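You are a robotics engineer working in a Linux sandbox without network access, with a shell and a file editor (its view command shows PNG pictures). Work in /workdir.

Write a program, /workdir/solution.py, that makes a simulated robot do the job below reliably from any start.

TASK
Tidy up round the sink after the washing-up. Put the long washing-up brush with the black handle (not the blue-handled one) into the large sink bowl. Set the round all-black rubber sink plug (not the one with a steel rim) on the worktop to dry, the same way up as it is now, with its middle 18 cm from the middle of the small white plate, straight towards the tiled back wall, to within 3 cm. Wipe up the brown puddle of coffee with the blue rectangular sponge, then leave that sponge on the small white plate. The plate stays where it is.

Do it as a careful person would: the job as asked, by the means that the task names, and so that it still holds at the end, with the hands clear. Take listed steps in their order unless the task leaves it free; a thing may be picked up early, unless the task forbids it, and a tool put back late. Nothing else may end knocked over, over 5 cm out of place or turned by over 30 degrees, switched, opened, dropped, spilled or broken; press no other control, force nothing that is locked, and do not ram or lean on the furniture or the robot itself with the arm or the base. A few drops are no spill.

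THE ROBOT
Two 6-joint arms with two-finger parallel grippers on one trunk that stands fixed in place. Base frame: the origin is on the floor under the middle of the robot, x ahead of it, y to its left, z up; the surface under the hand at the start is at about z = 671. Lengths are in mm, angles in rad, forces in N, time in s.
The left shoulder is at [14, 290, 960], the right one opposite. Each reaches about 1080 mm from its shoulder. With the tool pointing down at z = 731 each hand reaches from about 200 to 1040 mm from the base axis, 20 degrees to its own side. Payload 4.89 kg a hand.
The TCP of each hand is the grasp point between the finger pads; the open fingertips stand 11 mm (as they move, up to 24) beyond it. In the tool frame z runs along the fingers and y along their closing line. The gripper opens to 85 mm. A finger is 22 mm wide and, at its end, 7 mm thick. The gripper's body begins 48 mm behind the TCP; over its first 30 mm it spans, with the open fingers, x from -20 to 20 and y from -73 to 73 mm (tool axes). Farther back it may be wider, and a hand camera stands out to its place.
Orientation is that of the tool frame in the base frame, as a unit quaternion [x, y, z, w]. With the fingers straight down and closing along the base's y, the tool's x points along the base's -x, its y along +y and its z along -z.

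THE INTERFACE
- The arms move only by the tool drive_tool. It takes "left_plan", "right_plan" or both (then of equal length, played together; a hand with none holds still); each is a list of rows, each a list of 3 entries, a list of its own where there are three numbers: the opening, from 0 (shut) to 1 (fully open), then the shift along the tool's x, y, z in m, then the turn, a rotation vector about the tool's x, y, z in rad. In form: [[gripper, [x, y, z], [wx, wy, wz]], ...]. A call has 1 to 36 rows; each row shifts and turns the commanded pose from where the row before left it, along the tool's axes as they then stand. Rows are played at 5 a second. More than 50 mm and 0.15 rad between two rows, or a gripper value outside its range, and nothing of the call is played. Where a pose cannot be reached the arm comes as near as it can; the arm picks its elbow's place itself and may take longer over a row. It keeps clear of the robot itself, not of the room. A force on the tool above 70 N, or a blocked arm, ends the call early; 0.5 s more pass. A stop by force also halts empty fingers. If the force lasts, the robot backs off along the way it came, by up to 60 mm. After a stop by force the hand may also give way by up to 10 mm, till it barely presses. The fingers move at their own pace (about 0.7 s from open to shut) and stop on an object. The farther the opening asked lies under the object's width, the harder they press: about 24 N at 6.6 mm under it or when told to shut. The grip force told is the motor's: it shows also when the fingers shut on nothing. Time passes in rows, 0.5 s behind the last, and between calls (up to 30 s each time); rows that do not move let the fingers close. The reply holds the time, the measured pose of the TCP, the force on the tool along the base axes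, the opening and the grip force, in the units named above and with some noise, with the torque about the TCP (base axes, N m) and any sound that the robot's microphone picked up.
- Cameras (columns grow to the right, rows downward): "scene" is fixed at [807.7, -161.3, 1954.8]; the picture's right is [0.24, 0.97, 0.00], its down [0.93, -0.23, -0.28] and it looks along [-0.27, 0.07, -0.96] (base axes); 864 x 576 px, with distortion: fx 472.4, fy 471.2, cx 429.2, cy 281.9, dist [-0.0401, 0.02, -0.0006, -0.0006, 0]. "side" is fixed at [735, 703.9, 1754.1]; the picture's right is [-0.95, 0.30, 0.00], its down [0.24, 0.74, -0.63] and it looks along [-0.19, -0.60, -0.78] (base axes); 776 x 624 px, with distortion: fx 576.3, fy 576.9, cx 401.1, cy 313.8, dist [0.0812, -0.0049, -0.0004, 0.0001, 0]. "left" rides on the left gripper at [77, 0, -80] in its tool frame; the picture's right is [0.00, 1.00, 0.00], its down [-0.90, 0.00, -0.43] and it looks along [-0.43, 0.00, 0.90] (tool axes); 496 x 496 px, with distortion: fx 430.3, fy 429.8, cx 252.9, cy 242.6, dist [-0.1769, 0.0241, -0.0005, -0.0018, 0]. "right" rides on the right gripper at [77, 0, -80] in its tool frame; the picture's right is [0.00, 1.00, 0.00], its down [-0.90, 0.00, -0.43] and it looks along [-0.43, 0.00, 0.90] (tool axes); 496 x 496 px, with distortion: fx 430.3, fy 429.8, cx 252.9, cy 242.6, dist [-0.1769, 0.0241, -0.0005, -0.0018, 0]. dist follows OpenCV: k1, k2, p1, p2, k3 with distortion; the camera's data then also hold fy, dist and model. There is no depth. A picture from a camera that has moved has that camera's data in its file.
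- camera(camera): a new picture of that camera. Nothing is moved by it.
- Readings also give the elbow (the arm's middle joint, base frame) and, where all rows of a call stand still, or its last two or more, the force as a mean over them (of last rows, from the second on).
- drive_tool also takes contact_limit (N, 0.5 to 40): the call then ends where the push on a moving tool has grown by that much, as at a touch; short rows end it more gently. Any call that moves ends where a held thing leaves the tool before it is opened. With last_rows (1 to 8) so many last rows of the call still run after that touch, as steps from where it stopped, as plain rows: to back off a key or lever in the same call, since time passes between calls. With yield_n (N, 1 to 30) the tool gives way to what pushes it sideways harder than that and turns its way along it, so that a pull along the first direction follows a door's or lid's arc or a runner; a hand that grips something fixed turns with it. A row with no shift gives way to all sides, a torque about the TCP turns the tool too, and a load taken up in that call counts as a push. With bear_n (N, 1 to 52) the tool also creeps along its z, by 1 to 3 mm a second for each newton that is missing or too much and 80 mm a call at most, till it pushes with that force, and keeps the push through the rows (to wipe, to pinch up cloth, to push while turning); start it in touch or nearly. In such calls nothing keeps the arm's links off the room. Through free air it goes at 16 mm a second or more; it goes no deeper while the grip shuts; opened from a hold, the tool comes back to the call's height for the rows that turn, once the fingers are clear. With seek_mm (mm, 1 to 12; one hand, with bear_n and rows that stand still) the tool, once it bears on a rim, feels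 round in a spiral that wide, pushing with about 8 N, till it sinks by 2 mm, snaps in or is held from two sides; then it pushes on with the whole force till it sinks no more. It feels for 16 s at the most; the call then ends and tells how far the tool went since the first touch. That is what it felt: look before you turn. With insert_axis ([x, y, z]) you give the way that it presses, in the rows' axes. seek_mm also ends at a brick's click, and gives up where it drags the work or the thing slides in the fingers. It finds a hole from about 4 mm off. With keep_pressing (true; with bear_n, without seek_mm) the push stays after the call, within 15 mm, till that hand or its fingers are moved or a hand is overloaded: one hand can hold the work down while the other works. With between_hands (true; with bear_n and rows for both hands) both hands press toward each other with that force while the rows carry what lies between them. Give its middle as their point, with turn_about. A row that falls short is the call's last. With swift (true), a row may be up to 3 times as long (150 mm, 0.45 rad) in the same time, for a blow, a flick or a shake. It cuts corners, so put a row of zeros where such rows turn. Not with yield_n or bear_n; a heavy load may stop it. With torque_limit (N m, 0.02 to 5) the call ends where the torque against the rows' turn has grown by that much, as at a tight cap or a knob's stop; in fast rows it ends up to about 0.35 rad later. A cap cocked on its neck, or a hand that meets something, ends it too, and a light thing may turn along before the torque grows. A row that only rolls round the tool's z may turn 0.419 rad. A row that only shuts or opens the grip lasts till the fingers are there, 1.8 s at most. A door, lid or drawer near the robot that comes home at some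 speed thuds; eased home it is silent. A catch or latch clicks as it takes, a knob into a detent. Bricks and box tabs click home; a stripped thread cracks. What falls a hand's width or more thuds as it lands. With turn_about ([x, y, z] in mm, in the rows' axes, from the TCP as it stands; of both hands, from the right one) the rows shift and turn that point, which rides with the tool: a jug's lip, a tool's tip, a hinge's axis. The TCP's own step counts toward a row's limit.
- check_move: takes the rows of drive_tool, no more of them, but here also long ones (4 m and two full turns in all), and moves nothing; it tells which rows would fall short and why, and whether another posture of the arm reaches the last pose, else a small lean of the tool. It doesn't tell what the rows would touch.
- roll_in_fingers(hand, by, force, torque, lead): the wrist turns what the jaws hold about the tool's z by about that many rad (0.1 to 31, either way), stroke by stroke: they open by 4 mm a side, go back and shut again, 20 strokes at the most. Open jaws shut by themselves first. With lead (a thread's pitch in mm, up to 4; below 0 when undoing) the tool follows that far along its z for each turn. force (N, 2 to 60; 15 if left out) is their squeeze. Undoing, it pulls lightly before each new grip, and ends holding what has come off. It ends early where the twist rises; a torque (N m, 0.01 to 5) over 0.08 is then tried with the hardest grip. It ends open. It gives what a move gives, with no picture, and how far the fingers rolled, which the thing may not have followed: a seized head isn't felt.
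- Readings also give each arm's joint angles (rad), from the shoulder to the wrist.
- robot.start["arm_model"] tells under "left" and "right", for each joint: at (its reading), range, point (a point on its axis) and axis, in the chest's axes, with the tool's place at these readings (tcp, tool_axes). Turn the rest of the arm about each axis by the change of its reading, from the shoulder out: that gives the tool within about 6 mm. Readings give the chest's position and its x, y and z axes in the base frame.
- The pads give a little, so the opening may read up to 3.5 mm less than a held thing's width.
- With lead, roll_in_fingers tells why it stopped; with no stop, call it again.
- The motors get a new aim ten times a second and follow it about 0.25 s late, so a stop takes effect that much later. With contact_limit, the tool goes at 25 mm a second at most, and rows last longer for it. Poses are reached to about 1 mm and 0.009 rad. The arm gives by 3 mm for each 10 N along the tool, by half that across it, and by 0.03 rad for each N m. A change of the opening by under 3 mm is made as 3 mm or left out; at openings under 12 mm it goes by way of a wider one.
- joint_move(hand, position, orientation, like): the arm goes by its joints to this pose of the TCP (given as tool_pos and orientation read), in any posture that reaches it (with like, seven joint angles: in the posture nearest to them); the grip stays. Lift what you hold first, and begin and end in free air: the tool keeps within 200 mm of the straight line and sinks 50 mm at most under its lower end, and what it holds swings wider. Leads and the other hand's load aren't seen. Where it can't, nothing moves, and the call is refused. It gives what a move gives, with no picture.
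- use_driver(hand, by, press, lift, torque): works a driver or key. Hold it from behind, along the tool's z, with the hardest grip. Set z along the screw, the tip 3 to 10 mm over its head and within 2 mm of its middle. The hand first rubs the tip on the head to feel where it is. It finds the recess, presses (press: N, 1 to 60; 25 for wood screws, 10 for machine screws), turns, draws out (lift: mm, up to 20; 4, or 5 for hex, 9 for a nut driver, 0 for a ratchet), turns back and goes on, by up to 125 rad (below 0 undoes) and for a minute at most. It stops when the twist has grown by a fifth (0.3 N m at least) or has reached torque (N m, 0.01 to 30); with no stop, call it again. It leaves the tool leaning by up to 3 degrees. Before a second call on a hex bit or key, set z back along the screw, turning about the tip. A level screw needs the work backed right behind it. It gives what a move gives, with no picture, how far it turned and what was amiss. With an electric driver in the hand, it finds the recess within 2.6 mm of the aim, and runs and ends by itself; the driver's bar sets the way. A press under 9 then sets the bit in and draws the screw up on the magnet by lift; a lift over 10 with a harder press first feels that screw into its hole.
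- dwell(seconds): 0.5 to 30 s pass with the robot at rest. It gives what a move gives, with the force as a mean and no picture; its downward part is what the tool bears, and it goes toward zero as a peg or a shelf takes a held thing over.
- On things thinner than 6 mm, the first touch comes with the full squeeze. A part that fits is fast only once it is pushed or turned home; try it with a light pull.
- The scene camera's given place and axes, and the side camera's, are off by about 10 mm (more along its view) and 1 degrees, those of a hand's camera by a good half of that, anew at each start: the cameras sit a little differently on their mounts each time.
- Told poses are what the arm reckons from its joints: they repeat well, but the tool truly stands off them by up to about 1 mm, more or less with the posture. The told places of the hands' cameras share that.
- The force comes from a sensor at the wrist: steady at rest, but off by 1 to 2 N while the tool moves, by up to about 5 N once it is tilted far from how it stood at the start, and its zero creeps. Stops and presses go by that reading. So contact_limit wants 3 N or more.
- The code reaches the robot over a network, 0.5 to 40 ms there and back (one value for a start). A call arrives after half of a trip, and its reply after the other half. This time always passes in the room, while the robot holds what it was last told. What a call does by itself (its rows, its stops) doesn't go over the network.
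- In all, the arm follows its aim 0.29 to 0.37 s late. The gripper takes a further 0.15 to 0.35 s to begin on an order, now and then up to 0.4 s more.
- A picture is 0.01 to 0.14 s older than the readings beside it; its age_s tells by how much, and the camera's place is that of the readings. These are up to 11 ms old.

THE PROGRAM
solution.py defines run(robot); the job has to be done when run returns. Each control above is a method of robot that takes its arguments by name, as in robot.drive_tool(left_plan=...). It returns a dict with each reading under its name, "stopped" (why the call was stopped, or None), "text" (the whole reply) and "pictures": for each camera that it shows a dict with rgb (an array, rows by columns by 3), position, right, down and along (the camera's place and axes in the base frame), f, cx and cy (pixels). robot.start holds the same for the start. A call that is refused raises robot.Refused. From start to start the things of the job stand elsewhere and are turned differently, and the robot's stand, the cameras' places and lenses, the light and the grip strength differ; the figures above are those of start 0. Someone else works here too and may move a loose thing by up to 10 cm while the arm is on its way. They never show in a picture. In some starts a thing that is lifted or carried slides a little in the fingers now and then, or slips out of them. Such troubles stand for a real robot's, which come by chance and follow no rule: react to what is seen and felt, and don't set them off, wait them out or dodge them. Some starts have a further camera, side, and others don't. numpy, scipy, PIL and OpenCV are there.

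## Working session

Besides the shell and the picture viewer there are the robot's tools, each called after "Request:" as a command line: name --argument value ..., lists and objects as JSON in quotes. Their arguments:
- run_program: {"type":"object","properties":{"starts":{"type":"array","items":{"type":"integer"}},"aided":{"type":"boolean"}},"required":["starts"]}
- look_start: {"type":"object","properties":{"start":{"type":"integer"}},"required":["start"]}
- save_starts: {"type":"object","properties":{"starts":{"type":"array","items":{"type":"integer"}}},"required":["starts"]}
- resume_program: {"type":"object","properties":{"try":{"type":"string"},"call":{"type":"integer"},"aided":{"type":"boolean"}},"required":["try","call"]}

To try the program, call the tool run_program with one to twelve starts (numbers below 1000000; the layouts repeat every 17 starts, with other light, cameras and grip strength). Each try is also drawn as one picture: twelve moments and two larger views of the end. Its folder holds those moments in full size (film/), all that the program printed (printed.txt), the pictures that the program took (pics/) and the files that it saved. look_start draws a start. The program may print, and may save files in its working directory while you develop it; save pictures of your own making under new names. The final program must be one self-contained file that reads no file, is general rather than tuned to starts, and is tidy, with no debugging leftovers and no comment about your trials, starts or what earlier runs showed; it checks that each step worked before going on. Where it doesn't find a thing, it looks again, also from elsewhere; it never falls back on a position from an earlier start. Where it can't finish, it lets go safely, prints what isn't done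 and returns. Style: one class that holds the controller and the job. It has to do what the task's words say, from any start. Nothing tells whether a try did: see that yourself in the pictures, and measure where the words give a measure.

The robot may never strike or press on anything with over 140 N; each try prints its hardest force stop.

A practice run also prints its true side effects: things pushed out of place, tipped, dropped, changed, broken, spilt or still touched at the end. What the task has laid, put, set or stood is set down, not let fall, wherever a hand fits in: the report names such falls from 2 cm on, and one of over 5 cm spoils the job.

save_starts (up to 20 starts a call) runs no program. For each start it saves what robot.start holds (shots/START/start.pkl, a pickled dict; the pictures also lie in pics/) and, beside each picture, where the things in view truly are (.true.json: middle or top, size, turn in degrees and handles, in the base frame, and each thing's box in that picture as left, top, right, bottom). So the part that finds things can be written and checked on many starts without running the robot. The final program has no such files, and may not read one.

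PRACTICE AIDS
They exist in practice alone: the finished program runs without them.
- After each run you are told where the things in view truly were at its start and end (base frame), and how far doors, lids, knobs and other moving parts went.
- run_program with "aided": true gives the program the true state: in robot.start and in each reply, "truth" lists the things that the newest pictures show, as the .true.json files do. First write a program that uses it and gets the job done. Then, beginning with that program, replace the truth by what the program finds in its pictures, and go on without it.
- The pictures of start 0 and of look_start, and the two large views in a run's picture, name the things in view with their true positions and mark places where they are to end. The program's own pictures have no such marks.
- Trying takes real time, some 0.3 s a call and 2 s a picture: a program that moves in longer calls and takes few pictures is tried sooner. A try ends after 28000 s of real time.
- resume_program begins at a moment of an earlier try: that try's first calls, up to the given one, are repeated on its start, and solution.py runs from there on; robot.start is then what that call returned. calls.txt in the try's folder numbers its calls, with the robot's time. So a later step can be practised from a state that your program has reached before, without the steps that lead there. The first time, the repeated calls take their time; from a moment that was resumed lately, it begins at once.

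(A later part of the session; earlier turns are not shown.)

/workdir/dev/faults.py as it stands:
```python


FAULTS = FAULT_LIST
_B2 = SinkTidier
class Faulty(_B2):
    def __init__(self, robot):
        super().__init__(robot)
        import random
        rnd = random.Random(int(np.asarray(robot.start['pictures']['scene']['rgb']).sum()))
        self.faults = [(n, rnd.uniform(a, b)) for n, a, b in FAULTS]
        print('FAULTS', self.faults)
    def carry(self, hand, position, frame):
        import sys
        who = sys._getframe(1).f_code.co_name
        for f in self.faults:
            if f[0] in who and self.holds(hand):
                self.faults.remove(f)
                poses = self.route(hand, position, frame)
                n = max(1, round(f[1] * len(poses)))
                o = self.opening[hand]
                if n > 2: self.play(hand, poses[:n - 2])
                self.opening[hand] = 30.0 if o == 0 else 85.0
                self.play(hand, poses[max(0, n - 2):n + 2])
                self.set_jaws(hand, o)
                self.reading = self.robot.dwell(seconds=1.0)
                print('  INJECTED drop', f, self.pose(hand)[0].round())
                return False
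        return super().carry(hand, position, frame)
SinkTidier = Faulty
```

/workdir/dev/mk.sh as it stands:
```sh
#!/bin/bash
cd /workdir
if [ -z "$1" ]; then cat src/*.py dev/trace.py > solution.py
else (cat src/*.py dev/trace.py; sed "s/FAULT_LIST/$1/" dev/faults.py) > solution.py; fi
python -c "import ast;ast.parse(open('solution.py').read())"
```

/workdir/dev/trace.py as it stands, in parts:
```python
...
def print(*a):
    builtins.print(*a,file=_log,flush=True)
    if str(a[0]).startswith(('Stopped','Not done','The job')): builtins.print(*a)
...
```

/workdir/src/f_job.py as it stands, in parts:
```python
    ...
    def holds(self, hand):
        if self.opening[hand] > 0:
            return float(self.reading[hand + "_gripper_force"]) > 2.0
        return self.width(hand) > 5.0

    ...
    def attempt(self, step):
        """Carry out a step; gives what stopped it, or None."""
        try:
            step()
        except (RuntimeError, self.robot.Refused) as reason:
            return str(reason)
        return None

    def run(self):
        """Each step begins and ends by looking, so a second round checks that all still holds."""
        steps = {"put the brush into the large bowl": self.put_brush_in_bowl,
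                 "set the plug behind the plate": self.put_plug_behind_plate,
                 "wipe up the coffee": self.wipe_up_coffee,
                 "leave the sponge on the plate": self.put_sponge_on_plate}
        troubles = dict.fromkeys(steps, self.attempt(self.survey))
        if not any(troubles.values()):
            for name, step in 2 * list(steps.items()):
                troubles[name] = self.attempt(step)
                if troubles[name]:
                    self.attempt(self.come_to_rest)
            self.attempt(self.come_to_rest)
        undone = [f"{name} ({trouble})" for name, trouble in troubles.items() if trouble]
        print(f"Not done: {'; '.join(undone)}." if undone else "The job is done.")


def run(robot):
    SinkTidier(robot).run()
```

```bash
cd /workdir && dev/mk.sh && wc -l solution.py
```

```text
1381 solution.py
```

Request:
run_program --starts '[9,5,18,32,35,36,37,38,39,40,41,42]' --aided true

```text
start 9: the program ran to its end; ended at 230 s after 122 calls; force stops 0; side effects: none; picture: runs/021_start9/film.png
truly, at the start (base frame, mm): dish brush middle [883.0, -188.0, 937.0], turned -90.0 degrees; large sink bowl top [550.0, -316.0, 667.0], turned -90.0 degrees; rubber stopper middle [895.0, -389.0, 924.0], turned -90.0 degrees; left worktop top [550.0, 320.0, 910.0], turned -90.0 degrees; blue sponge middle [380.0, 0.0, 923.0]; side plate top [414.0, 442.0, 916.0], turned -90.0 degrees; side plate middle [414.0, 442.0, 920.0], turned -90.0 degrees; lid middle [814.0, -36.0, 1039.0], turned -50.0 degrees
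truly, at the end (base frame, mm): dish brush middle [567.0, -308.0, 690.0], turned -87.0 degrees; large sink bowl top [550.0, -316.0, 667.0], turned -90.0 degrees; rubber stopper middle [593.0, 440.0, 924.0], turned -2.0 degrees; left worktop top [550.0, 320.0, 910.0], turned -90.0 degrees; blue sponge middle [413.0, 441.0, 929.0]; side plate top [414.0, 442.0, 916.0], turned -90.0 degrees; side plate middle [414.0, 442.0, 920.0], turned -90.0 degrees; tap spout middle [765.0, -543.0, 1259.0], turned to 0.0 degrees (shut -42.0, open 42.0)
truly, parts that move: tap spout turns from -42 (shut) to 42 (open) degrees: 0 at the start, 0 to 0 on the way, 0 at the end; tap lever turns from 0 (shut) to 28 (open) degrees: 0 at the start, 0 to 0 on the way, 0 at the end; tap heat control turns from 0 (shut) to 60 (open) degrees: 0 at the start, 0 to 0 on the way, 0 at the end
The job is done.

start 5: the program ran to its end; ended at 199 s after 108 calls; force stops 0; side effects: none; picture: runs/021_start5/film.png
truly, at the start (base frame, mm): dish brush middle [883.0, -138.0, 937.0], turned -90.0 degrees; large sink bowl top [550.0, -266.0, 667.0], turned -90.0 degrees; rubber stopper middle [895.0, -339.0, 924.0], turned -90.0 degrees; left worktop top [550.0, 370.0, 910.0], turned -90.0 degrees; blue sponge middle [380.0, 50.0, 923.0]; side plate top [456.0, 438.0, 916.0], turned -90.0 degrees; lid middle [814.0, 14.0, 1039.0], turned -50.0 degrees; tap spout middle [765.0, -493.0, 1259.0], turned to 0.0 degrees (shut -42.0, open 42.0); side plate middle [456.0, 438.0, 920.0], turned -90.0 degrees; rinse aid bottle middle [814.0, 14.0, 977.0], turned -50.0 degrees
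truly, at the end (base frame, mm): dish brush middle [562.0, -257.0, 690.0], turned -88.0 degrees; large sink bowl top [550.0, -266.0, 667.0], turned -90.0 degrees; rubber stopper middle [637.0, 436.0, 924.0], turned -5.0 degrees; left worktop top [550.0, 370.0, 910.0], turned -90.0 degrees; blue sponge middle [456.0, 437.0, 929.0]; side plate top [456.0, 438.0, 916.0], turned -90.0 degrees; side plate middle [456.0, 438.0, 920.0], turned -90.0 degrees; tap spout middle [765.0, -493.0, 1259.0], turned to 0.0 degrees (shut -42.0, open 42.0)
truly, parts that move: tap spout turns from -42 (shut) to 42 (open) degrees: 0 at the start, 0 to 0 on the way, 0 at the end; top drawer slides from 0 (shut) to 477 (open) mm: 0 at the start, 0 to 0 on the way, 0 at the end; tap lever turns from 0 (shut) to 28 (open) degrees: 0 at the start, 0 to 0 on the way, 0 at the end; tap heat control turns from 0 (shut) to 60 (open) degrees: 0 at the start, 0 to 0 on the way, 0 at the end
The job is done.

start 18: the program ran to its end; ended at 201 s after 112 calls; force stops 0; side effects: none; picture: runs/021_start18/film.png
truly, at the start (base frame, mm): dish brush middle [933.0, -138.0, 937.0], turned -90.0 degrees; large sink bowl top [600.0, -266.0, 667.0], turned -90.0 degrees; rubber stopper middle [945.0, -339.0, 924.0], turned -90.0 degrees; left worktop top [600.0, 370.0, 910.0], turned -90.0 degrees; blue sponge middle [430.0, 50.0, 923.0]; side plate top [428.0, 221.0, 916.0], turned -90.0 degrees; side plate middle [428.0, 221.0, 920.0], turned -90.0 degrees; tap spout middle [815.0, -493.0, 1259.0], turned to 0.0 degrees (shut -42.0, open 42.0); lid middle [864.0, 14.0, 1039.0], turned -50.0 degrees
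truly, at the end (base frame, mm): dish brush middle [611.0, -256.0, 690.0], turned -88.0 degrees; large sink bowl top [600.0, -266.0, 667.0], turned -90.0 degrees; rubber stopper middle [610.0, 219.0, 924.0], turned -9.0 degrees; left worktop top [600.0, 370.0, 910.0], turned -90.0 degrees; blue sponge middle [429.0, 220.0, 929.0]; side plate top [428.0, 221.0, 916.0], turned -90.0 degrees; side plate middle [428.0, 221.0, 920.0], turned -90.0 degrees
truly, parts that move: tap spout turns from -42 (shut) to 42 (open) degrees: 0 at the start, 0 to 0 on the way, 0 at the end; tap lever turns from 0 (shut) to 28 (open) degrees: 0 at the start, 0 to 0 on the way, 0 at the end; tap heat control turns from 0 (shut) to 60 (open) degrees: 0 at the start, 0 to 0 on the way, 0 at the end
The job is done.

start 32: the program ran to its end; ended at 223 s after 123 calls; force stops 0; side effects: none; picture: runs/021_start32/film.png
truly, at the start (base frame, mm): dish brush middle [883.0, -88.0, 937.0], turned -90.0 degrees; large sink bowl top [550.0, -216.0, 667.0], turned -90.0 degrees; rubber stopper middle [895.0, -289.0, 924.0], turned -90.0 degrees; left worktop top [550.0, 420.0, 910.0], turned -90.0 degrees; blue sponge middle [380.0, 100.0, 923.0]; side plate top [508.0, 480.0, 916.0], turned -90.0 degrees; side plate middle [508.0, 480.0, 920.0], turned -90.0 degrees; lid middle [814.0, 64.0, 1039.0], turned -50.0 degrees; tap spout middle [765.0, -442.0, 1259.0], turned to 0.0 degrees (shut -42.0, open 42.0)
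truly, at the end (base frame, mm): dish brush middle [561.0, -206.0, 690.0], turned -89.0 degrees; large sink bowl top [550.0, -216.0, 667.0], turned -90.0 degrees; rubber stopper middle [690.0, 479.0, 924.0], turned 23.0 degrees; left worktop top [550.0, 420.0, 910.0], turned -90.0 degrees; blue sponge middle [507.0, 478.0, 929.0]; side plate top [508.0, 480.0, 916.0], turned -90.0 degrees; side plate middle [508.0, 480.0, 920.0], turned -90.0 degrees; tap spout middle [765.0, -442.0, 1259.0], turned to 0.0 degrees (shut -42.0, open 42.0)
truly, parts that move: tap spout turns from -42 (shut) to 42 (open) degrees: 0 at the start, 0 to 0 on the way, 0 at the end; top drawer slides from 0 (shut) to 477 (open) mm: 0 at the start, 0 to 0 on the way, 0 at the end; tap lever turns from 0 (shut) to 28 (open) degrees: 0 at the start, 0 to 0 on the way, 0 at the end; tap heat control turns from 0 (shut) to 60 (open) degrees: 0 at the start, 0 to 0 on the way, 0 at the end; left sink cupboard door turns from 0 (shut) to 108 (open) degrees: 0 at the start, 0 to 0 on the way, 0 at the end; second drawer slides from 0 (shut) to 477 (open) mm: 0 at the start, 0 to 0 on the way, 0 at the end
The job is done.

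start 35: the program ran to its end; ended at 195 s after 112 calls; force stops 0; side effects: none; picture: runs/021_start35/film.png
truly, at the start (base frame, mm): dish brush middle [933.0, -138.0, 937.0], turned -90.0 degrees; large sink bowl top [600.0, -266.0, 667.0], turned -90.0 degrees; rubber stopper middle [945.0, -339.0, 924.0], turned -90.0 degrees; left worktop top [600.0, 370.0, 910.0], turned -90.0 degrees; blue sponge middle [430.0, 50.0, 923.0]; side plate top [428.0, 221.0, 916.0], turned -90.0 degrees; side plate middle [428.0, 221.0, 920.0], turned -90.0 degrees; tap spout middle [815.0, -493.0, 1259.0], turned to 0.0 degrees (shut -42.0, open 42.0)
truly, at the end (base frame, mm): dish brush middle [609.0, -256.0, 690.0], turned -84.0 degrees; large sink bowl top [600.0, -266.0, 667.0], turned -90.0 degrees; rubber stopper middle [610.0, 226.0, 924.0], turned -10.0 degrees; left worktop top [600.0, 370.0, 910.0], turned -90.0 degrees; blue sponge middle [428.0, 222.0, 929.0]; side plate top [428.0, 221.0, 916.0], turned -90.0 degrees; side plate middle [428.0, 221.0, 920.0], turned -90.0 degrees
truly, parts that move: tap spout turns from -42 (shut) to 42 (open) degrees: 0 at the start, 0 to 0 on the way, 0 at the end; tap heat control turns from 0 (shut) to 60 (open) degrees: 0 at the start, 0 to 0 on the way, 0 at the end
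The job is done.

start 36: the program ran to its end; ended at 193 s after 108 calls; force stops 0; side effects: none; picture: runs/021_start36/film.png
truly, at the start (base frame, mm): dish brush middle [833.0, -138.0, 937.0], turned -90.0 degrees; large sink bowl top [500.0, -266.0, 667.0], turned -90.0 degrees; rubber stopper middle [845.0, -339.0, 924.0], turned -90.0 degrees; left worktop top [500.0, 370.0, 910.0], turned -90.0 degrees; blue sponge middle [330.0, 50.0, 923.0]; side plate top [435.0, 317.0, 916.0], turned -90.0 degrees; side plate middle [435.0, 317.0, 920.0], turned -90.0 degrees; tap spout middle [715.0, -492.0, 1259.0], turned to 0.0 degrees (shut -42.0, open 42.0); lid middle [764.0, 14.0, 1039.0], turned -50.0 degrees; rinse aid bottle middle [764.0, 14.0, 977.0], turned -50.0 degrees; top drawer middle [513.0, 332.0, 780.0], slid to 0.0 (shut 0.0, open 477.0); tap lever middle [794.0, -544.0, 1027.0], turned to 0.0 degrees (shut 0.0, open 28.0); tap heat control middle [796.0, -538.0, 997.0], turned to 0.0 degrees (shut 0.0, open 60.0)
truly, at the end (base frame, mm): dish brush middle [521.0, -253.0, 690.0], turned -89.0 degrees; large sink bowl top [500.0, -266.0, 667.0], turned -90.0 degrees; rubber stopper middle [615.0, 317.0, 924.0], turned -6.0 degrees; left worktop top [500.0, 370.0, 910.0], turned -90.0 degrees; blue sponge middle [435.0, 318.0, 929.0]; side plate top [435.0, 317.0, 916.0], turned -90.0 degrees; side plate middle [435.0, 317.0, 920.0], turned -90.0 degrees; tap spout middle [715.0, -492.0, 1259.0], turned to 0.0 degrees (shut -42.0, open 42.0)
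truly, parts that move: tap spout turns from -42 (shut) to 42 (open) degrees: 0 at the start, 0 to 0 on the way, 0 at the end; top drawer slides from 0 (shut) to 477 (open) mm: 0 at the start, 0 to 0 on the way, 0 at the end; tap lever turns from 0 (shut) to 28 (open) degrees: 0 at the start, 0 to 0 on the way, 0 at the end; tap heat control turns from 0 (shut) to 60 (open) degrees: 0 at the start, 0 to 0 on the way, 0 at the end; second drawer slides from 0 (shut) to 477 (open) mm: 0 at the start, 0 to 0 on the way, 0 at the end
The job is done.

start 37: the program ran to its end; ended at 201 s after 108 calls; force stops 0; side effects: none; picture: runs/021_start37/film.png
truly, at the start (base frame, mm): dish brush middle [833.0, -188.0, 937.0], turned -90.0 degrees; large sink bowl top [500.0, -316.0, 667.0], turned -90.0 degrees; rubber stopper middle [845.0, -389.0, 924.0], turned -90.0 degrees; left worktop top [500.0, 320.0, 910.0], turned -90.0 degrees; blue sponge middle [330.0, 0.0, 923.0]; side plate top [526.0, 400.0, 916.0], turned -90.0 degrees; tap spout middle [715.0, -543.0, 1259.0], turned to 0.0 degrees (shut -42.0, open 42.0); side plate middle [526.0, 400.0, 920.0], turned -90.0 degrees; lid middle [764.0, -36.0, 1039.0], turned -50.0 degrees; rinse aid bottle middle [764.0, -36.0, 977.0], turned -50.0 degrees; tap lever middle [794.0, -594.0, 1027.0], turned to 0.0 degrees (shut 0.0, open 28.0); tap heat control middle [795.0, -588.0, 997.0], turned to 0.0 degrees (shut 0.0, open 60.0); straw brush middle [857.0, -177.0, 913.0], turned -87.0 degrees; top drawer middle [513.0, 282.0, 780.0], slid to 0.0 (shut 0.0, open 477.0); brush dish middle [821.0, -70.0, 922.0], turned -90.0 degrees; pan brush middle [874.0, -120.0, 922.0], turned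 -89.0 degrees
truly, at the end (base frame, mm): dish brush middle [514.0, -306.0, 690.0], turned -89.0 degrees; large sink bowl top [500.0, -316.0, 667.0], turned -90.0 degrees; rubber stopper middle [707.0, 398.0, 924.0], turned -4.0 degrees; left worktop top [500.0, 320.0, 910.0], turned -90.0 degrees; blue sponge middle [525.0, 398.0, 929.0]; side plate top [526.0, 400.0, 916.0], turned -90.0 degrees; side plate middle [526.0, 400.0, 920.0], turned -90.0 degrees; tap spout middle [715.0, -543.0, 1259.0], turned to 0.0 degrees (shut -42.0, open 42.0)
truly, parts that move: tap spout turns from -42 (shut) to 42 (open) degrees: 0 at the start, 0 to 0 on the way, 0 at the end; tap lever turns from 0 (shut) to 28 (open) degrees: 0 at the start, 0 to 0 on the way, 0 at the end; tap heat control turns from 0 (shut) to 60 (open) degrees: 0 at the start, 0 to 0 on the way, 0 at the end; top drawer slides from 0 (shut) to 477 (open) mm: 0 at the start, 0 to 0 on the way, 0 at the end
The job is done.

start 38: the program ran to its end; ended at 240 s after 133 calls; force stops 0; side effects: none; picture: runs/021_start38/film.png
truly, at the start (base frame, mm): dish brush middle [883.0, -138.0, 937.0], turned -90.0 degrees; large sink bowl top [550.0, -266.0, 667.0], turned -90.0 degrees; rubber stopper middle [895.0, -339.0, 924.0], turned -90.0 degrees; left worktop top [550.0, 370.0, 910.0], turned -90.0 degrees; blue sponge middle [380.0, 50.0, 923.0]; side plate top [506.0, 431.0, 916.0], turned -90.0 degrees; tap spout middle [765.0, -493.0, 1259.0], turned to 0.0 degrees (shut -42.0, open 42.0); side plate middle [506.0, 431.0, 920.0], turned -90.0 degrees; lid middle [814.0, 14.0, 1039.0], turned -50.0 degrees; rinse aid bottle middle [814.0, 14.0, 977.0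], turned -50.0 degrees
truly, at the end (base frame, mm): dish brush middle [565.0, -257.0, 690.0], turned -89.0 degrees; large sink bowl top [550.0, -266.0, 667.0], turned -90.0 degrees; rubber stopper middle [686.0, 429.0, 924.0], turned 0.0 degrees; left worktop top [550.0, 370.0, 910.0], turned -90.0 degrees; blue sponge middle [506.0, 430.0, 929.0]; side plate top [506.0, 431.0, 916.0], turned -90.0 degrees; side plate middle [506.0, 431.0, 920.0], turned -90.0 degrees; tap spout middle [765.0, -493.0, 1259.0], turned to 0.0 degrees (shut -42.0, open 42.0)
truly, parts that move: tap spout turns from -42 (shut) to 42 (open) degrees: 0 at the start, 0 to 0 on the way, 0 at the end; top drawer slides from 0 (shut) to 477 (open) mm: 0 at the start, 0 to 0 on the way, 0 at the end; tap lever turns from 0 (shut) to 28 (open) degrees: 0 at the start, 0 to 0 on the way, 0 at the end; tap heat control turns from 0 (shut) to 60 (open) degrees: 0 at the start, 0 to 0 on the way, 0 at the end
The job is done.

start 39: the program ran to its end; ended at 197 s after 108 calls; force stops 0; side effects: none; picture: runs/021_start39/film.png
truly, at the start (base frame, mm): dish brush middle [883.0, -138.0, 937.0], turned -90.0 degrees; large sink bowl top [550.0, -266.0, 667.0], turned -90.0 degrees; rubber stopper middle [895.0, -339.0, 924.0], turned -90.0 degrees; left worktop top [550.0, 370.0, 910.0], turned -90.0 degrees; blue sponge middle [380.0, 50.0, 923.0]; side plate top [456.0, 438.0, 916.0], turned -90.0 degrees; side plate middle [456.0, 438.0, 920.0], turned -90.0 degrees; lid middle [814.0, 14.0, 1039.0], turned -50.0 degrees; tap spout middle [765.0, -492.0, 1259.0], turned to 0.0 degrees (shut -42.0, open 42.0); rinse aid bottle middle [814.0,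 14.0, 977.0], turned -50.0 degrees; top drawer middle [563.0, 332.0, 780.0], slid to 0.0 (shut 0.0, open 477.0)
truly, at the end (base frame, mm): dish brush middle [559.0, -255.0, 690.0], turned -86.0 degrees; large sink bowl top [550.0, -266.0, 667.0], turned -90.0 degrees; rubber stopper middle [635.0, 438.0, 924.0], turned -3.0 degrees; left worktop top [550.0, 370.0, 910.0], turned -90.0 degrees; blue sponge middle [456.0, 437.0, 929.0]; side plate top [456.0, 438.0, 916.0], turned -90.0 degrees; side plate middle [456.0, 438.0, 920.0], turned -90.0 degrees; tap spout middle [765.0, -492.0, 1259.0], turned to 0.0 degrees (shut -42.0, open 42.0)
truly, parts that move: tap spout turns from -42 (shut) to 42 (open) degrees: 0 at the start, 0 to 0 on the way, 0 at the end; top drawer slides from 0 (shut) to 477 (open) mm: 0 at the start, 0 to 0 on the way, 0 at the end; tap lever turns from 0 (shut) to 28 (open) degrees: 0 at the start, 0 to 0 on the way, 0 at the end; tap heat control turns from 0 (shut) to 60 (open) degrees: 0 at the start, 0 to 0 on the way, 0 at the end; second drawer slides from 0 (shut) to 477 (open) mm: 0 at the start, 0 to 0 on the way, 0 at the end
The job is done.

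start 40: the program ran to its end; ended at 228 s after 123 calls; force stops 0; side effects: none; picture: runs/021_start40/film.png
truly, at the start (base frame, mm): dish brush middle [883.0, -88.0, 937.0], turned -90.0 degrees; large sink bowl top [550.0, -216.0, 667.0], turned -90.0 degrees; rubber stopper middle [895.0, -289.0, 924.0], turned -90.0 degrees; left worktop top [550.0, 420.0, 910.0], turned -90.0 degrees; blue sponge middle [380.0, 100.0, 923.0]; side plate top [488.0, 559.0, 916.0], turned -90.0 degrees; lid middle [814.0, 64.0, 1039.0], turned -50.0 degrees; side plate middle [488.0, 559.0, 920.0], turned -90.0 degrees; tap spout middle [765.0, -442.0, 1259.0], turned to 0.0 degrees (shut -42.0, open 42.0)
truly, at the end (base frame, mm): dish brush middle [563.0, -205.0, 690.0], turned -89.0 degrees; large sink bowl top [550.0, -216.0, 667.0], turned -90.0 degrees; rubber stopper middle [666.0, 558.0, 924.0], turned 30.0 degrees; left worktop top [550.0, 420.0, 910.0], turned -90.0 degrees; blue sponge middle [486.0, 557.0, 929.0]; side plate top [488.0, 559.0, 916.0], turned -90.0 degrees; side plate middle [488.0, 559.0, 920.0], turned -90.0 degrees; tap spout middle [765.0, -442.0, 1259.0], turned to 0.0 degrees (shut -42.0, open 42.0)
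truly, parts that move: tap spout turns from -42 (shut) to 42 (open) degrees: 0 at the start, 0 to 0 on the way, 0 at the end; tap lever turns from 0 (shut) to 28 (open) degrees: 0 at the start, 0 to 0 on the way, 0 at the end; tap heat control turns from 0 (shut) to 60 (open) degrees: 0 at the start, 0 to 0 on the way, 0 at the end
The job is done.

start 41: the program ran to its end; ended at 194 s after 110 calls; force stops 0; side effects: none; picture: runs/021_start41/film.png
truly, at the start (base frame, mm): dish brush middle [883.0, -138.0, 937.0], turned -90.0 degrees; large sink bowl top [550.0, -266.0, 667.0], turned -90.0 degrees; rubber stopper middle [895.0, -339.0, 924.0], turned -90.0 degrees; left worktop top [550.0, 370.0, 910.0], turned -90.0 degrees; blue sponge middle [380.0, 50.0, 923.0]; side plate top [405.0, 391.0, 916.0], turned -90.0 degrees; side plate middle [405.0, 391.0, 920.0], turned -90.0 degrees; tap spout middle [765.0, -493.0, 1259.0], turned to 0.0 degrees (shut -42.0, open 42.0); lid middle [814.0, 14.0, 1039.0], turned -50.0 degrees; rinse aid bottle middle [814.0, 14.0, 977.0], turned -50.0 degrees
truly, at the end (base frame, mm): dish brush middle [567.0, -253.0, 690.0], turned -90.0 degrees; large sink bowl top [550.0, -266.0, 667.0], turned -90.0 degrees; rubber stopper middle [586.0, 390.0, 924.0], turned -5.0 degrees; left worktop top [550.0, 370.0, 910.0], turned -90.0 degrees; blue sponge middle [405.0, 392.0, 929.0]; side plate top [405.0, 391.0, 916.0], turned -90.0 degrees; side plate middle [405.0, 391.0, 920.0], turned -90.0 degrees; tap spout middle [765.0, -493.0, 1259.0], turned to 0.0 degrees (shut -42.0, open 42.0)
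truly, parts that move: tap spout turns from -42 (shut) to 42 (open) degrees: 0 at the start, 0 to 0 on the way, 0 at the end; tap lever turns from 0 (shut) to 28 (open) degrees: 0 at the start, 0 to 0 on the way, 0 at the end; tap heat control turns from 0 (shut) to 60 (open) degrees: 0 at the start, 0 to 0 on the way, 0 at the end
The job is done.

start 42: the program ran to its end; ended at 231 s after 122 calls; force stops 0; side effects: none; picture: runs/021_start42/film.png
truly, at the start (base frame, mm): dish brush middle [883.0, -188.0, 937.0], turned -90.0 degrees; large sink bowl top [550.0, -316.0, 667.0], turned -90.0 degrees; rubber stopper middle [895.0, -389.0, 924.0], turned -90.0 degrees; left worktop top [550.0, 320.0, 910.0], turned -90.0 degrees; blue sponge middle [380.0, 0.0, 923.0]; side plate top [476.0, 397.0, 916.0], turned -90.0 degrees; side plate middle [476.0, 397.0, 920.0], turned -90.0 degrees; tap spout middle [765.0, -543.0, 1259.0], turned to 0.0 degrees (shut -42.0, open 42.0); lid middle [814.0, -36.0, 1039.0], turned -50.0 degrees
truly, at the end (base frame, mm): dish brush middle [564.0, -304.0, 690.0], turned -89.0 degrees; large sink bowl top [550.0, -316.0, 667.0], turned -90.0 degrees; rubber stopper middle [654.0, 396.0, 924.0], turned -3.0 degrees; left worktop top [550.0, 320.0, 910.0], turned -90.0 degrees; blue sponge middle [474.0, 396.0, 929.0]; side plate top [476.0, 397.0, 916.0], turned -90.0 degrees; side plate middle [476.0, 397.0, 920.0], turned -90.0 degrees; tap spout middle [765.0, -543.0, 1259.0], turned to 0.0 degrees (shut -42.0, open 42.0)
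truly, parts that move: tap spout turns from -42 (shut) to 42 (open) degrees: 0 at the start, 0 to 0 on the way, 0 at the end; tap lever turns from 0 (shut) to 28 (open) degrees: 0 at the start, 0 to 0 on the way, 0 at the end; tap heat control turns from 0 (shut) to 60 (open) degrees: 0 at the start, 0 to 0 on the way, 0 at the end
The job is done.
```

```bash
cd /workdir && for s in 9 32 38 40 42; do echo "== $s"; grep -n "FOUND\|STOP\|TROUBLE\|COFFEE\|None$\|jaws" runs/021_start$s/trace.txt | cut -c1-230 | sed 's/ err .*STOP/ STOP/' ; done | cut -c1-170 | head -230
```

```text
== 9
34:  FOUND brush [ 8.9295e+02 -2.4725e+02  9.3297e+02  1.7700e+00 -1.0000e-02]
40:  jaws right 36.0 -> 36.4 0.0
45:  jaws right 0.0 -> 12.4 32.3
46:  62.1 r n=5 to [ 869 -193 1005] STOP stopped in row 5 (right hand): the held thing left the tool; the commanded pose is now the measured one 
48:  jaws right 45.0 -> 45.2 0.0
49:  jaws right 85.0 -> 85.2 0.1
52:  FOUND brush [ 8.7259e+02 -2.4703e+02  9.4400e+02  1.7600e+00  1.1000e-01]
58:  jaws right 36.0 -> 36.4 0.1
63:  jaws right 0.0 -> 12.4 32.8
72:  100.4 r n=26 to [ 563 -310  687] STOP stopped in row 20 (right hand): the force on the tool changed by as much as was asked; the commanded
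74:  jaws right 45.0 -> 45.2 0.0
77:  jaws right 85.0 -> 85.2 0.0
80:  FOUND brush [ 5.7679e+02 -3.6499e+02  6.9446e+02  1.9200e+00  1.7000e-01]
83:  FOUND plate [413.48 440.77 910.     0.     0.  ]
87:  FOUND plug [ 893.82 -391.2   910.      0.     -0.  ]
91:  jaws right 28.0 -> 28.4 0.0
96:  jaws right 0.0 -> 13.6 32.5
103:  144.4 r n=16 to [568 400 922] STOP stopped in row 14 (right hand): the force on the tool changed by as much as was asked; the commanded p
105:  jaws right 28.0 -> 27.6 0.1
110:  FOUND plug [592.09 439.58 910.     0.    -0.  ]
113:  FOUND coffee (1440, array([473., -65., 910.]), array([557.,  39., 910.]))
116:  FOUND sponge [ 3.7834e+02  8.4000e-01  9.1407e+02  1.6400e+00 -0.0000e+00]
124:  jaws left 42.0 -> 44.0 6.5
129:  176.0 l n=17 to [448 -41 917] STOP stopped in row 13 (left hand): the force on the tool changed by as much as was asked; the commanded pos
145:  jaws right 85.0 -> 85.2 0.0
148:  COFFEE left 0
150:  199.9 l n=17 to [414 441 923] STOP stopped in row 13 (left hand): the force on the tool changed by as much as was asked; the commanded pos
152:  jaws left 85.0 -> 85.2 0.0
156:  FOUND sponge [413.19 440.7  912.81   1.56  -0.  ]
159:  FOUND plate [412.92 441.11 910.    -0.     0.  ]
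162:  FOUND brush [ 5.8223e+02 -3.6549e+02  6.7800e+02  1.7900e+00 -3.0000e-01]
165:  FOUND plate [412.75 441.23 910.    -0.     0.  ]
168:  FOUND plug [592.36 439.91 910.     0.    -0.  ]
171:  COFFEE left 0
174:  FOUND sponge [413.44 440.44 912.95   1.56  -0.  ]
177:  FOUND plate [413.12 441.06 910.    -0.     0.  ]
== 32
34:  FOUND brush [ 8.8759e+02 -1.4419e+02  9.4234e+02  1.9000e+00  1.8000e-01]
40:  jaws right 36.0 -> 35.8 0.0
45:  jaws right 0.0 -> 12.8 26.5
54:  70.6 r n=26 to [ 565 -207  689] STOP stopped in row 20 (right hand): the force on the tool changed by as much as was asked; the commanded 
56:  jaws right 45.0 -> 45.1 0.0
59:  jaws right 85.0 -> 85.1 0.0
62:  FOUND brush [ 5.6922e+02 -2.6087e+02  6.9630e+02  1.9000e+00  1.7000e-01]
65:  FOUND plate [506.44 479.6  910.     0.     0.  ]
69:  FOUND plug [ 894.27 -288.28  910.      0.      0.  ]
73:  jaws right 28.0 -> 28.2 0.1
78:  jaws right 0.0 -> 12.8 27.2
85:  111.6 r n=17 to [650 136 922] STOP stopped in row 14 (right hand): the force on the tool changed by as much as was asked; the commanded p
87:  jaws right 28.0 -> 27.5 0.0
92:  FOUND plug [681.71 168.58 910.     0.     0.  ]
96:  jaws left 28.0 -> 28.2 0.0
101:  jaws left 0.0 -> 12.8 27.1
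106:  141.4 l n=17 to [643 475 922] STOP stopped in row 14 (left hand): the force on the tool changed by as much as was asked; the commanded po
108:  jaws left 28.0 -> 27.5 0.0
110:  jaws left 85.0 -> 85.1 0.0
113:  FOUND plug [688.55 479.82 910.    -0.     0.  ]
116:  FOUND coffee (1437, array([473.,  37., 910.]), array([557., 141., 910.]))
119:  FOUND sponge [378.48 101.52 914.83   1.64  -0.  ]
127:  jaws left 42.0 -> 44.2 6.0
132:  170.5 l n=17 to [448  61 917] STOP stopped in row 13 (left hand): the force on the tool changed by as much as was asked; the commanded pose
148:  jaws right 85.0 -> 85.1 0.1
151:  COFFEE left 0
153:  193.8 l n=17 to [507 480 923] STOP stopped in row 13 (left hand): the force on the tool changed by as much as was asked; the commanded pose
155:  jaws left 85.0 -> 84.8 0.1
159:  FOUND sponge [506.04 477.8  915.98   1.58   0.  ]
162:  FOUND plate [506.42 479.34 910.    -0.     0.  ]
165:  FOUND brush [ 5.7472e+02 -2.6140e+02  6.7871e+02  1.7600e+00 -3.0000e-01]
168:  FOUND plate [506.32 479.42 910.    -0.     0.  ]
171:  FOUND plug [688.85 479.79 910.     0.     0.  ]
174:  COFFEE left 0
177:  FOUND sponge [506.16 478.04 915.97   1.57   0.  ]
180:  FOUND plate [506.11 479.43 910.    -0.     0.  ]
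== 38
34:  FOUND brush [ 8.9372e+02 -1.9605e+02  9.3309e+02  1.7500e+00 -4.0000e-02]
40:  jaws right 36.0 -> 36.0 0.0
45:  jaws right 0.0 -> 12.4 39.7
54:  70.8 r n=26 to [ 564 -260  689] STOP stopped in row 18 (right hand): the force on the tool changed by as much as was asked; the commanded
56:  72.3 r n=10 to [ 564 -260  689] STOP stopped in row 5 (right hand): the force on the tool changed by as much as was asked; the commanded po
58:  jaws right 45.0 -> 45.3 0.0
61:  jaws right 85.0 -> 85.2 0.1
64:  FOUND brush [ 5.7015e+02 -3.1154e+02  7.0200e+02  1.8900e+00  1.8000e-01]
67:  FOUND plate [505.91 430.14 910.    -0.     0.  ]
71:  FOUND plug [ 894.5  -339.92  910.     -0.      0.  ]
75:  jaws right 28.0 -> 27.9 0.0
80:  jaws right 0.0 -> 13.9 40.1
87:  115.4 r n=16 to [648  86 922] STOP stopped in row 13 (right hand): the force on the tool changed by as much as was asked; the commanded po
89:  jaws right 28.0 -> 27.6 0.1
94:  FOUND plug [683.01 115.68 910.    -0.     0.  ]
98:  jaws left 28.0 -> 27.9 0.0
102:  FIT is_at plug None
104:  jaws left 85.0 -> 85.2 0.0
107:  FOUND plug [699.7  184.52 910.    -0.    -0.  ]
111:  jaws left 28.0 -> 28.5 0.0
116:  jaws left 0.0 -> 13.9 39.4
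121:  159.2 l n=17 to [641 429 922] STOP stopped in row 15 (left hand): the force on the tool changed by as much as was asked; the commanded p
123:  jaws left 28.0 -> 27.6 0.0
125:  jaws left 85.0 -> 85.2 0.1
128:  FOUND plug [686.05 429.56 910.     0.     0.  ]
131:  FOUND coffee (1258, array([479.,  -8., 910.]), array([553.,  86., 910.]))
134:  FOUND sponge [379.98  50.94 913.39   1.64  -0.  ]
142:  jaws left 42.0 -> 44.0 5.8
147:  187.8 l n=17 to [454  16 917] STOP stopped in row 12 (left hand): the force on the tool changed by as much as was asked; the commanded pos
163:  jaws right 85.0 -> 85.2 0.0
166:  COFFEE left 0
168:  210.3 l n=17 to [506 431 923] STOP stopped in row 12 (left hand): the force on the tool changed by as much as was asked; the commanded po
170:  jaws left 85.0 -> 85.2 0.1
174:  FOUND sponge [507.07 429.81 914.19   1.57   0.  ]
177:  FOUND plate [505.64 430.5  910.     0.     0.  ]
180:  FOUND brush [ 5.7828e+02 -3.1406e+02  6.7922e+02  1.7500e+00 -3.0000e-01]
183:  FOUND plate [505.74 430.34 910.    -0.     0.  ]
186:  FOUND plug [686.56 429.99 910.     0.    -0.  ]
189:  COFFEE left 0
192:  FOUND sponge [506.79 429.61 914.34   1.57  -0.  ]
195:  FOUND plate [505.61 430.48 910.     0.     0.  ]
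== 40
34:  FOUND brush [ 893.43 -145.3   931.92    1.77   -0.  ]
40:  jaws right 36.0 -> 36.4 0.0
45:  jaws right 0.0 -> 12.5 37.2
54:  71.3 r n=25 to [ 563 -207  685] STOP stopped in row 20 (right hand): the force on the tool changed by as much as was asked; the commanded p
56:  jaws right 45.0 -> 45.2 0.0
59:  jaws right 85.0 -> 85.3 0.0
62:  FOUND brush [ 5.7181e+02 -2.6079e+02  6.9264e+02  1.8800e+00  1.6000e-01]
65:  FOUND plate [486.46 558.68 910.    -0.     0.  ]
69:  FOUND plug [ 893.75 -288.79  910.     -0.     -0.  ]
73:  jaws right 28.0 -> 28.3 0.1
78:  jaws right 0.0 -> 12.7 36.9
85:  113.5 r n=17 to [652 136 922] STOP stopped in row 15 (right hand): the force on the tool changed by as much as was asked; the commanded po
87:  jaws right 28.0 -> 27.6 0.0
92:  FOUND plug [683.36 167.3  910.    -0.     0.  ]
96:  jaws left 28.0 -> 27.6 0.1
101:  jaws left 0.0 -> 12.5 37.3
106:  144.0 l n=17 to [622 548 922] STOP stopped in row 15 (left hand): the force on the tool changed by as much as was asked; the commanded p
108:  jaws left 28.0 -> 28.3 0.1
110:  jaws left 85.0 -> 85.3 0.0
113:  FOUND plug [665.98 558.95 910.    -0.    -0.  ]
116:  FOUND coffee (1401, array([474.,  38., 910.]), array([556., 140., 910.]))
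119:  FOUND sponge [379.85 100.73 912.95   1.65  -0.  ]
127:  jaws left 42.0 -> 43.9 6.1
132:  174.2 l n=17 to [448  63 917] STOP stopped in row 13 (left hand): the force on the tool changed by as much as was asked; the commanded pos
148:  jaws right 85.0 -> 85.3 0.1
151:  COFFEE left 0
153:  198.2 l n=17 to [486 558 923] STOP stopped in row 13 (left hand): the force on the tool changed by as much as was asked; the commanded pos
155:  jaws left 85.0 -> 85.3 0.1
159:  FOUND sponge [485.77 557.71 915.59   1.57   0.  ]
162:  FOUND plate [487.11 559.   910.    -0.     0.  ]
165:  FOUND brush [ 5.6928e+02 -2.6115e+02  7.0200e+02  1.8900e+00  2.3000e-01]
168:  FOUND plate [487.06 558.76 910.    -0.     0.  ]
171:  FOUND plug [666.37 558.67 910.    -0.    -0.  ]
174:  COFFEE left 0
177:  FOUND sponge [486.02 557.48 915.56   1.57  -0.  ]
180:  FOUND plate [487.2 558.8 910.   -0.    0. ]
== 42
34:  FOUND brush [ 8.9927e+02 -2.4568e+02  9.2474e+02  1.7200e+00 -8.0000e-02]
40:  jaws right 36.0 -> 36.0 0.0
45:  jaws right 0.0 -> 12.4 29.0
46:  61.5 r n=5 to [ 867 -194 1009] STOP stopped in row 5 (right hand): the held thing left the tool; the commanded pose is now the measured one 
47:  jaws right 45.0 -> 45.2 0.1
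48:  jaws right 85.0 -> 85.2 0.1
51:  FOUND brush [ 8.8596e+02 -2.4445e+02  9.4060e+02  1.8600e+00  1.6000e-01]
57:  jaws right 36.0 -> 36.4 0.0
62:  jaws right 0.0 -> 12.4 29.2
71:  101.3 r n=26 to [ 565 -309  688] STOP stopped in row 21 (right hand): the force on the tool changed by as much as was asked; the commanded
73:  jaws right 45.0 -> 45.2 0.1
76:  jaws right 85.0 -> 85.2 0.1
79:  FOUND brush [ 5.7118e+02 -3.5920e+02  7.0192e+02  1.9000e+00  1.9000e-01]
82:  FOUND plate [474.77 395.71 910.    -0.     0.  ]
86:  FOUND plug [ 894.64 -389.15  910.      0.     -0.  ]
90:  jaws right 28.0 -> 27.6 0.1
95:  jaws right 0.0 -> 14.0 29.4
102:  145.4 r n=17 to [627 359 922] STOP stopped in row 15 (right hand): the force on the tool changed by as much as was asked; the commanded p
104:  jaws right 28.0 -> 27.6 0.1
109:  FOUND plug [653.23 395.26 910.     0.    -0.  ]
112:  FOUND coffee (1425, array([473., -64., 910.]), array([557.,  40., 910.]))
115:  FOUND sponge [ 3.7872e+02  9.1000e-01  9.1135e+02  1.6400e+00 -0.0000e+00]
123:  jaws left 42.0 -> 44.0 7.0
128:  177.2 l n=17 to [448 -40 917] STOP stopped in row 13 (left hand): the force on the tool changed by as much as was asked; the commanded pos
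144:  jaws right 85.0 -> 85.2 0.1
147:  COFFEE left 0
149:  200.4 l n=17 to [474 396 923] STOP stopped in row 13 (left hand): the force on the tool changed by as much as was asked; the commanded pos
151:  jaws left 85.0 -> 85.2 0.1
155:  FOUND sponge [475.29 395.37 910.01   1.56  -0.  ]
158:  FOUND plate [474.96 396.28 910.     0.     0.  ]
161:  FOUND brush [ 5.7504e+02 -3.6195e+02  6.9091e+02  1.8500e+00  1.0000e-02]
164:  FOUND plate [474.81 396.18 910.     0.     0.  ]
167:  FOUND plug [653.4  395.94 910.    -0.    -0.  ]
170:  COFFEE left 0
173:  FOUND sponge [475.18 395.55 910.02   1.56  -0.  ]
176:  FOUND plate [474.91 396.2  910.     0.     0.  ]
```

View /workdir/runs/021_start38/film.png

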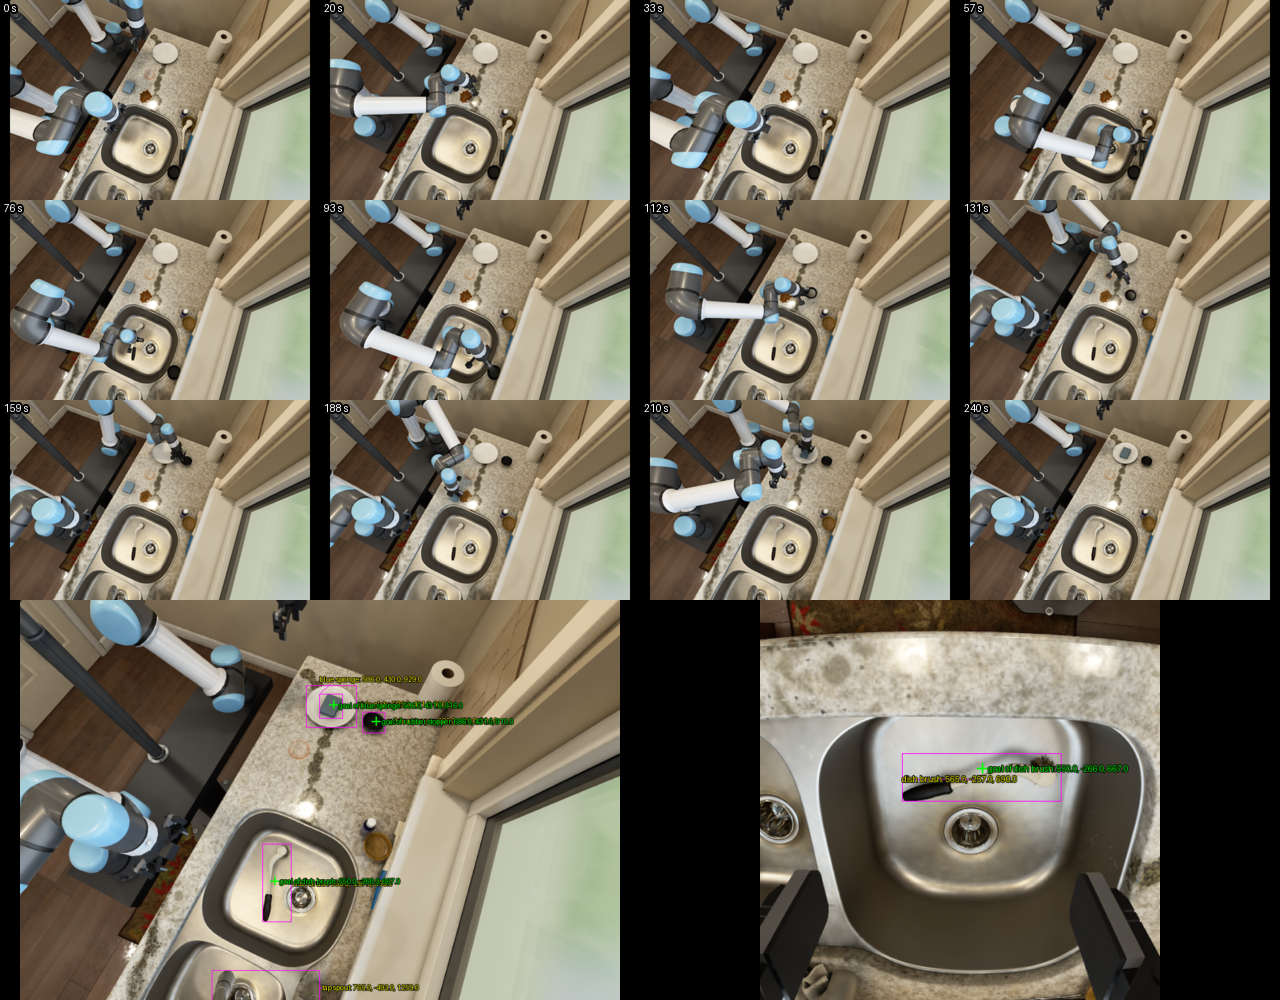

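```bash
cd /workdir && sed -n 84,122p runs/021_start38/trace.txt | cut -c1-200; ls runs/021_start38 runs/021_start38/film
```

```text
   TRUTH rubber stopper [823.0, -302.0, 996.0] -90.0 2 [979.0, 1012.0] t 105.6
  112.3 r n=23 to [648  86 987] err [ 0.8  0.1 -1.3] yaw 131 w 13.6 39.9 F [-0.9, 1.3, 0.9] gap 36   
   TRUTH rubber stopper [682.0, 115.0, 969.0] -21.0 2 [953.0, 986.0] t 112.3
  115.4 r n=16 to [648  86 922] err [ 0.   0.1 19.5] yaw 131 w 13.6 39.6 F [0.3, 1.5, 3.5] gap -8 {'contact_limit': 4} STOP stopped in row 13 (right hand): the force on the tool changed by as much as 
   TRUTH rubber stopper [682.0, 115.0, 925.0] -21.0 3 [908.0, 942.0] t 115.4
  jaws right 28.0 -> 27.6 0.1
  117.9 r n=3 to [ 622   63 1003] err [-0.2 -0.5 -0.2] yaw 131 w 27.6 0.1 F [-0.4, 1.8, 0.8] gap 84   
  123.6 r n=25 to [ 390 -300 1210] err [ 1.3 -1.1 -0.8] yaw 0 w 27.6 0.1 F [0.0, 1.1, -0.4] gap 255   
  126.7 l n=12 to [ 611   86 1213] err [ 0.4  0.7 -0.8] yaw 0 w 85.2 0.0 F [-0.4, 0.0, 0.0] gap 244   
  shot 19 left ['look', 'find']
  FOUND plug [683.01 115.68 910.    -0.     0.  ]
  130.8 l n=15 to [ 607  153 1038] err [-0.7 -0.5  0.3] yaw 64 w 85.2 0.0 F [0.1, -0.1, 0.4] gap 106   
  shot 20 left ['close_in_on_plug', 'pick_plug']
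  FIT close_in_on_plug plug ([683.24, 115.48, 910.0, -0.0, -0.0], 0.82)
  jaws left 28.0 -> 27.9 0.0
  133.9 l n=3 to [628 143 973] err [ 0.  -0.4 -0.3] yaw 64 w 27.9 0.1 F [0.0, -0.2, 0.7] gap 54   
   TRUTH rubber stopper [700.0, 184.0, 924.0] -21.0 0 [910.0, 938.0] t 133.9
  shot 21 left ['is_at', 'go_in']
  FIT is_at plug None
  135.2 l n=3 to [ 596  157 1033] err [0.5 0.4 0.2] yaw 64 w 27.9 0.0 F [0.1, -0.1, 0.2] gap 114   
  jaws left 85.0 -> 85.2 0.0
  140.6 l n=15 to [ 645  116 1213] err [ 0.1 -0.  -0.2] yaw 0 w 85.2 0.0 F [-0.3, 0.1, 0.1] gap 226   
  shot 22 left ['look', 'find']
  FOUND plug [699.7  184.52 910.    -0.    -0.  ]
  145.0 l n=16 to [ 621  214 1038] err [ 0.7  0.3 -0.1] yaw 70 w 85.2 0.2 F [0.1, -0.3, 0.3] gap 106   
  shot 23 left ['close_in_on_plug', 'pick_plug']
  FIT close_in_on_plug plug ([699.88, 184.24, 910.0, -0.0, -0.0], 0.84)
  jaws left 28.0 -> 28.5 0.0
  148.2 l n=3 to [642 206 973] err [-0.5  0.  -0.6] yaw 70 w 28.5 0.0 F [-0.1, -0.3, 0.4] gap 54   
  shot 24 left ['is_at', 'go_in']
  FIT is_at plug ([699.91, 184.29, 910.0, 0.0, -0.0], 0.54)
  150.8 l n=9 to [658 200 942] err [ 0.2 -0.8 -0.3] yaw 70 w 28.5 0.1 F [0.0, -0.4, 0.6] gap 25 {'contact_limit': 5}  
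  jaws left 0.0 -> 13.9 39.4
  153.7 l n=4 to [653 201 987] err [0.1 0.2 0.4] yaw 70 w 13.6 40.1 F [0.4, -0.7, -0.6] gap 38   
   TRUTH rubber stopper [695.0, 185.0, 971.0] -22.0 2 [955.0, 987.0] t 153.7
  155.8 l n=7 to [641 429 987] err [-0.9  0.3  0.3] yaw 91 w 13.6 40.0 F [0.5, -0.8, -1.2] gap 38   
   TRUTH rubber stopper [685.0, 429.0, 972.0] 0.0 3 [956.0, 988.0] t 155.8
  159.2 l n=17 to [641 429 922] err [ 0.8 -0.2 18.7] yaw 91 w 13.6 40.0 F [0.6, -0.8, -0.3] gap -8 {'contact_limit': 4} STOP stopped in row 15 (left hand): the force on the tool changed by as much as 
   TRUTH rubber stopper [686.0, 429.0, 925.0] 0.0 3 [909.0, 941.0] t 159.2
runs/021_start38:
calls.txt
film
film.png
pics
printed.txt
shots.pkl
solution.py
trace.txt

runs/021_start38/film:
00_0s.png
01_20s.png
02_33s.png
03_57s.png
04_76s.png
05_93s.png
06_112s.png
07_131s.png
08_159s.png
09_188s.png
10_210s.png
11_240s.png
```

```bash
cd /workdir && python - <<'E'
p='src/f_job.py'; s=open(p).read()
a=s.index('    def run(self):'); b=s.index('def run(robot):')
s=s[:a]+'''    def persist(self, step):
        """Carry out a step, if need be a second time from rest; gives what stopped it, or None."""
        for _ in range(2):
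            trouble = self.attempt(step)
            if trouble is None:
                break
            self.attempt(self.come_to_rest)
        return trouble

    def run(self):
        """Each step begins and ends by looking, so a second round checks that all still holds."""
        steps = {"put the brush into the large bowl": self.put_brush_in_bowl,
                 "set the plug behind the plate": self.put_plug_behind_plate,
                 "wipe up the coffee": self.wipe_up_coffee,
                 "leave the sponge on the plate": self.put_sponge_on_plate}
        troubles = dict.fromkeys(steps, self.attempt(self.survey))
        for name, step in 2 * list(steps.items()):
            troubles[name] = troubles[name] or self.persist(step)
        if self.bowl is not None:
            self.attempt(self.come_to_rest)
        undone = [f"{name} ({trouble})" for name, trouble in troubles.items() if trouble]
        print(f"Not done: {'; '.join(undone)}." if undone else "The job is done.")


'''+s[b:]
open(p,'w').write(s)
E
cat src/*.py > /tmp/final.py; python - <<'E'
import ast,re,collections
src=open('/tmp/final.py').read(); t=ast.parse(src)
uses=collections.Counter([n.id for n in ast.walk(t) if isinstance(n,ast.Name) and isinstance(n.ctx,ast.Load)]+[n.attr for n in ast.walk(t) if isinstance(n,ast.Attribute) and isinstance(n.ctx,ast.Load)])
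for n in ast.walk(t):
    if isinstance(n,ast.FunctionDef):
        if not uses[n.name]: print('unused def',n.name)
        loads={m.id for m in ast.walk(n) if isinstance(m,ast.Name) and isinstance(m.ctx,ast.Load)}
        stores={m.id for m in ast.walk(n) if isinstance(m,ast.Name) and isinstance(m.ctx,ast.Store)}|{a.arg for a in n.args.args}
        for v in stores-loads-{'_','self'}: print('unused local',n.name,v)
for n in t.body:
    if isinstance(n,ast.Assign):
        for m in ast.walk(n.targets[0]):
            if isinstance(m,ast.Name) and not uses[m.id]: print('unused const',m.id)
for i,l in enumerate(src.splitlines(),1):
    if len(l)>108: print(i,len(l),l.strip()[:60])
E
```

```text
unused def __init__
302 111 return at_height(near[:2] - reach + peak * step, 0), float(n
324 110 return np.array([radius * heading(angle) + height * UP for r
425 109 strayed, bounds=(-3, 3), loss="cauchy", f_scale=tolerance, m
987 109 return [(points[0], leaning(across, lean)) for lean in (0.44
1178 111 poses = self.choose(hand, [self.grasp_poses(sponge[:3] + SPO
```

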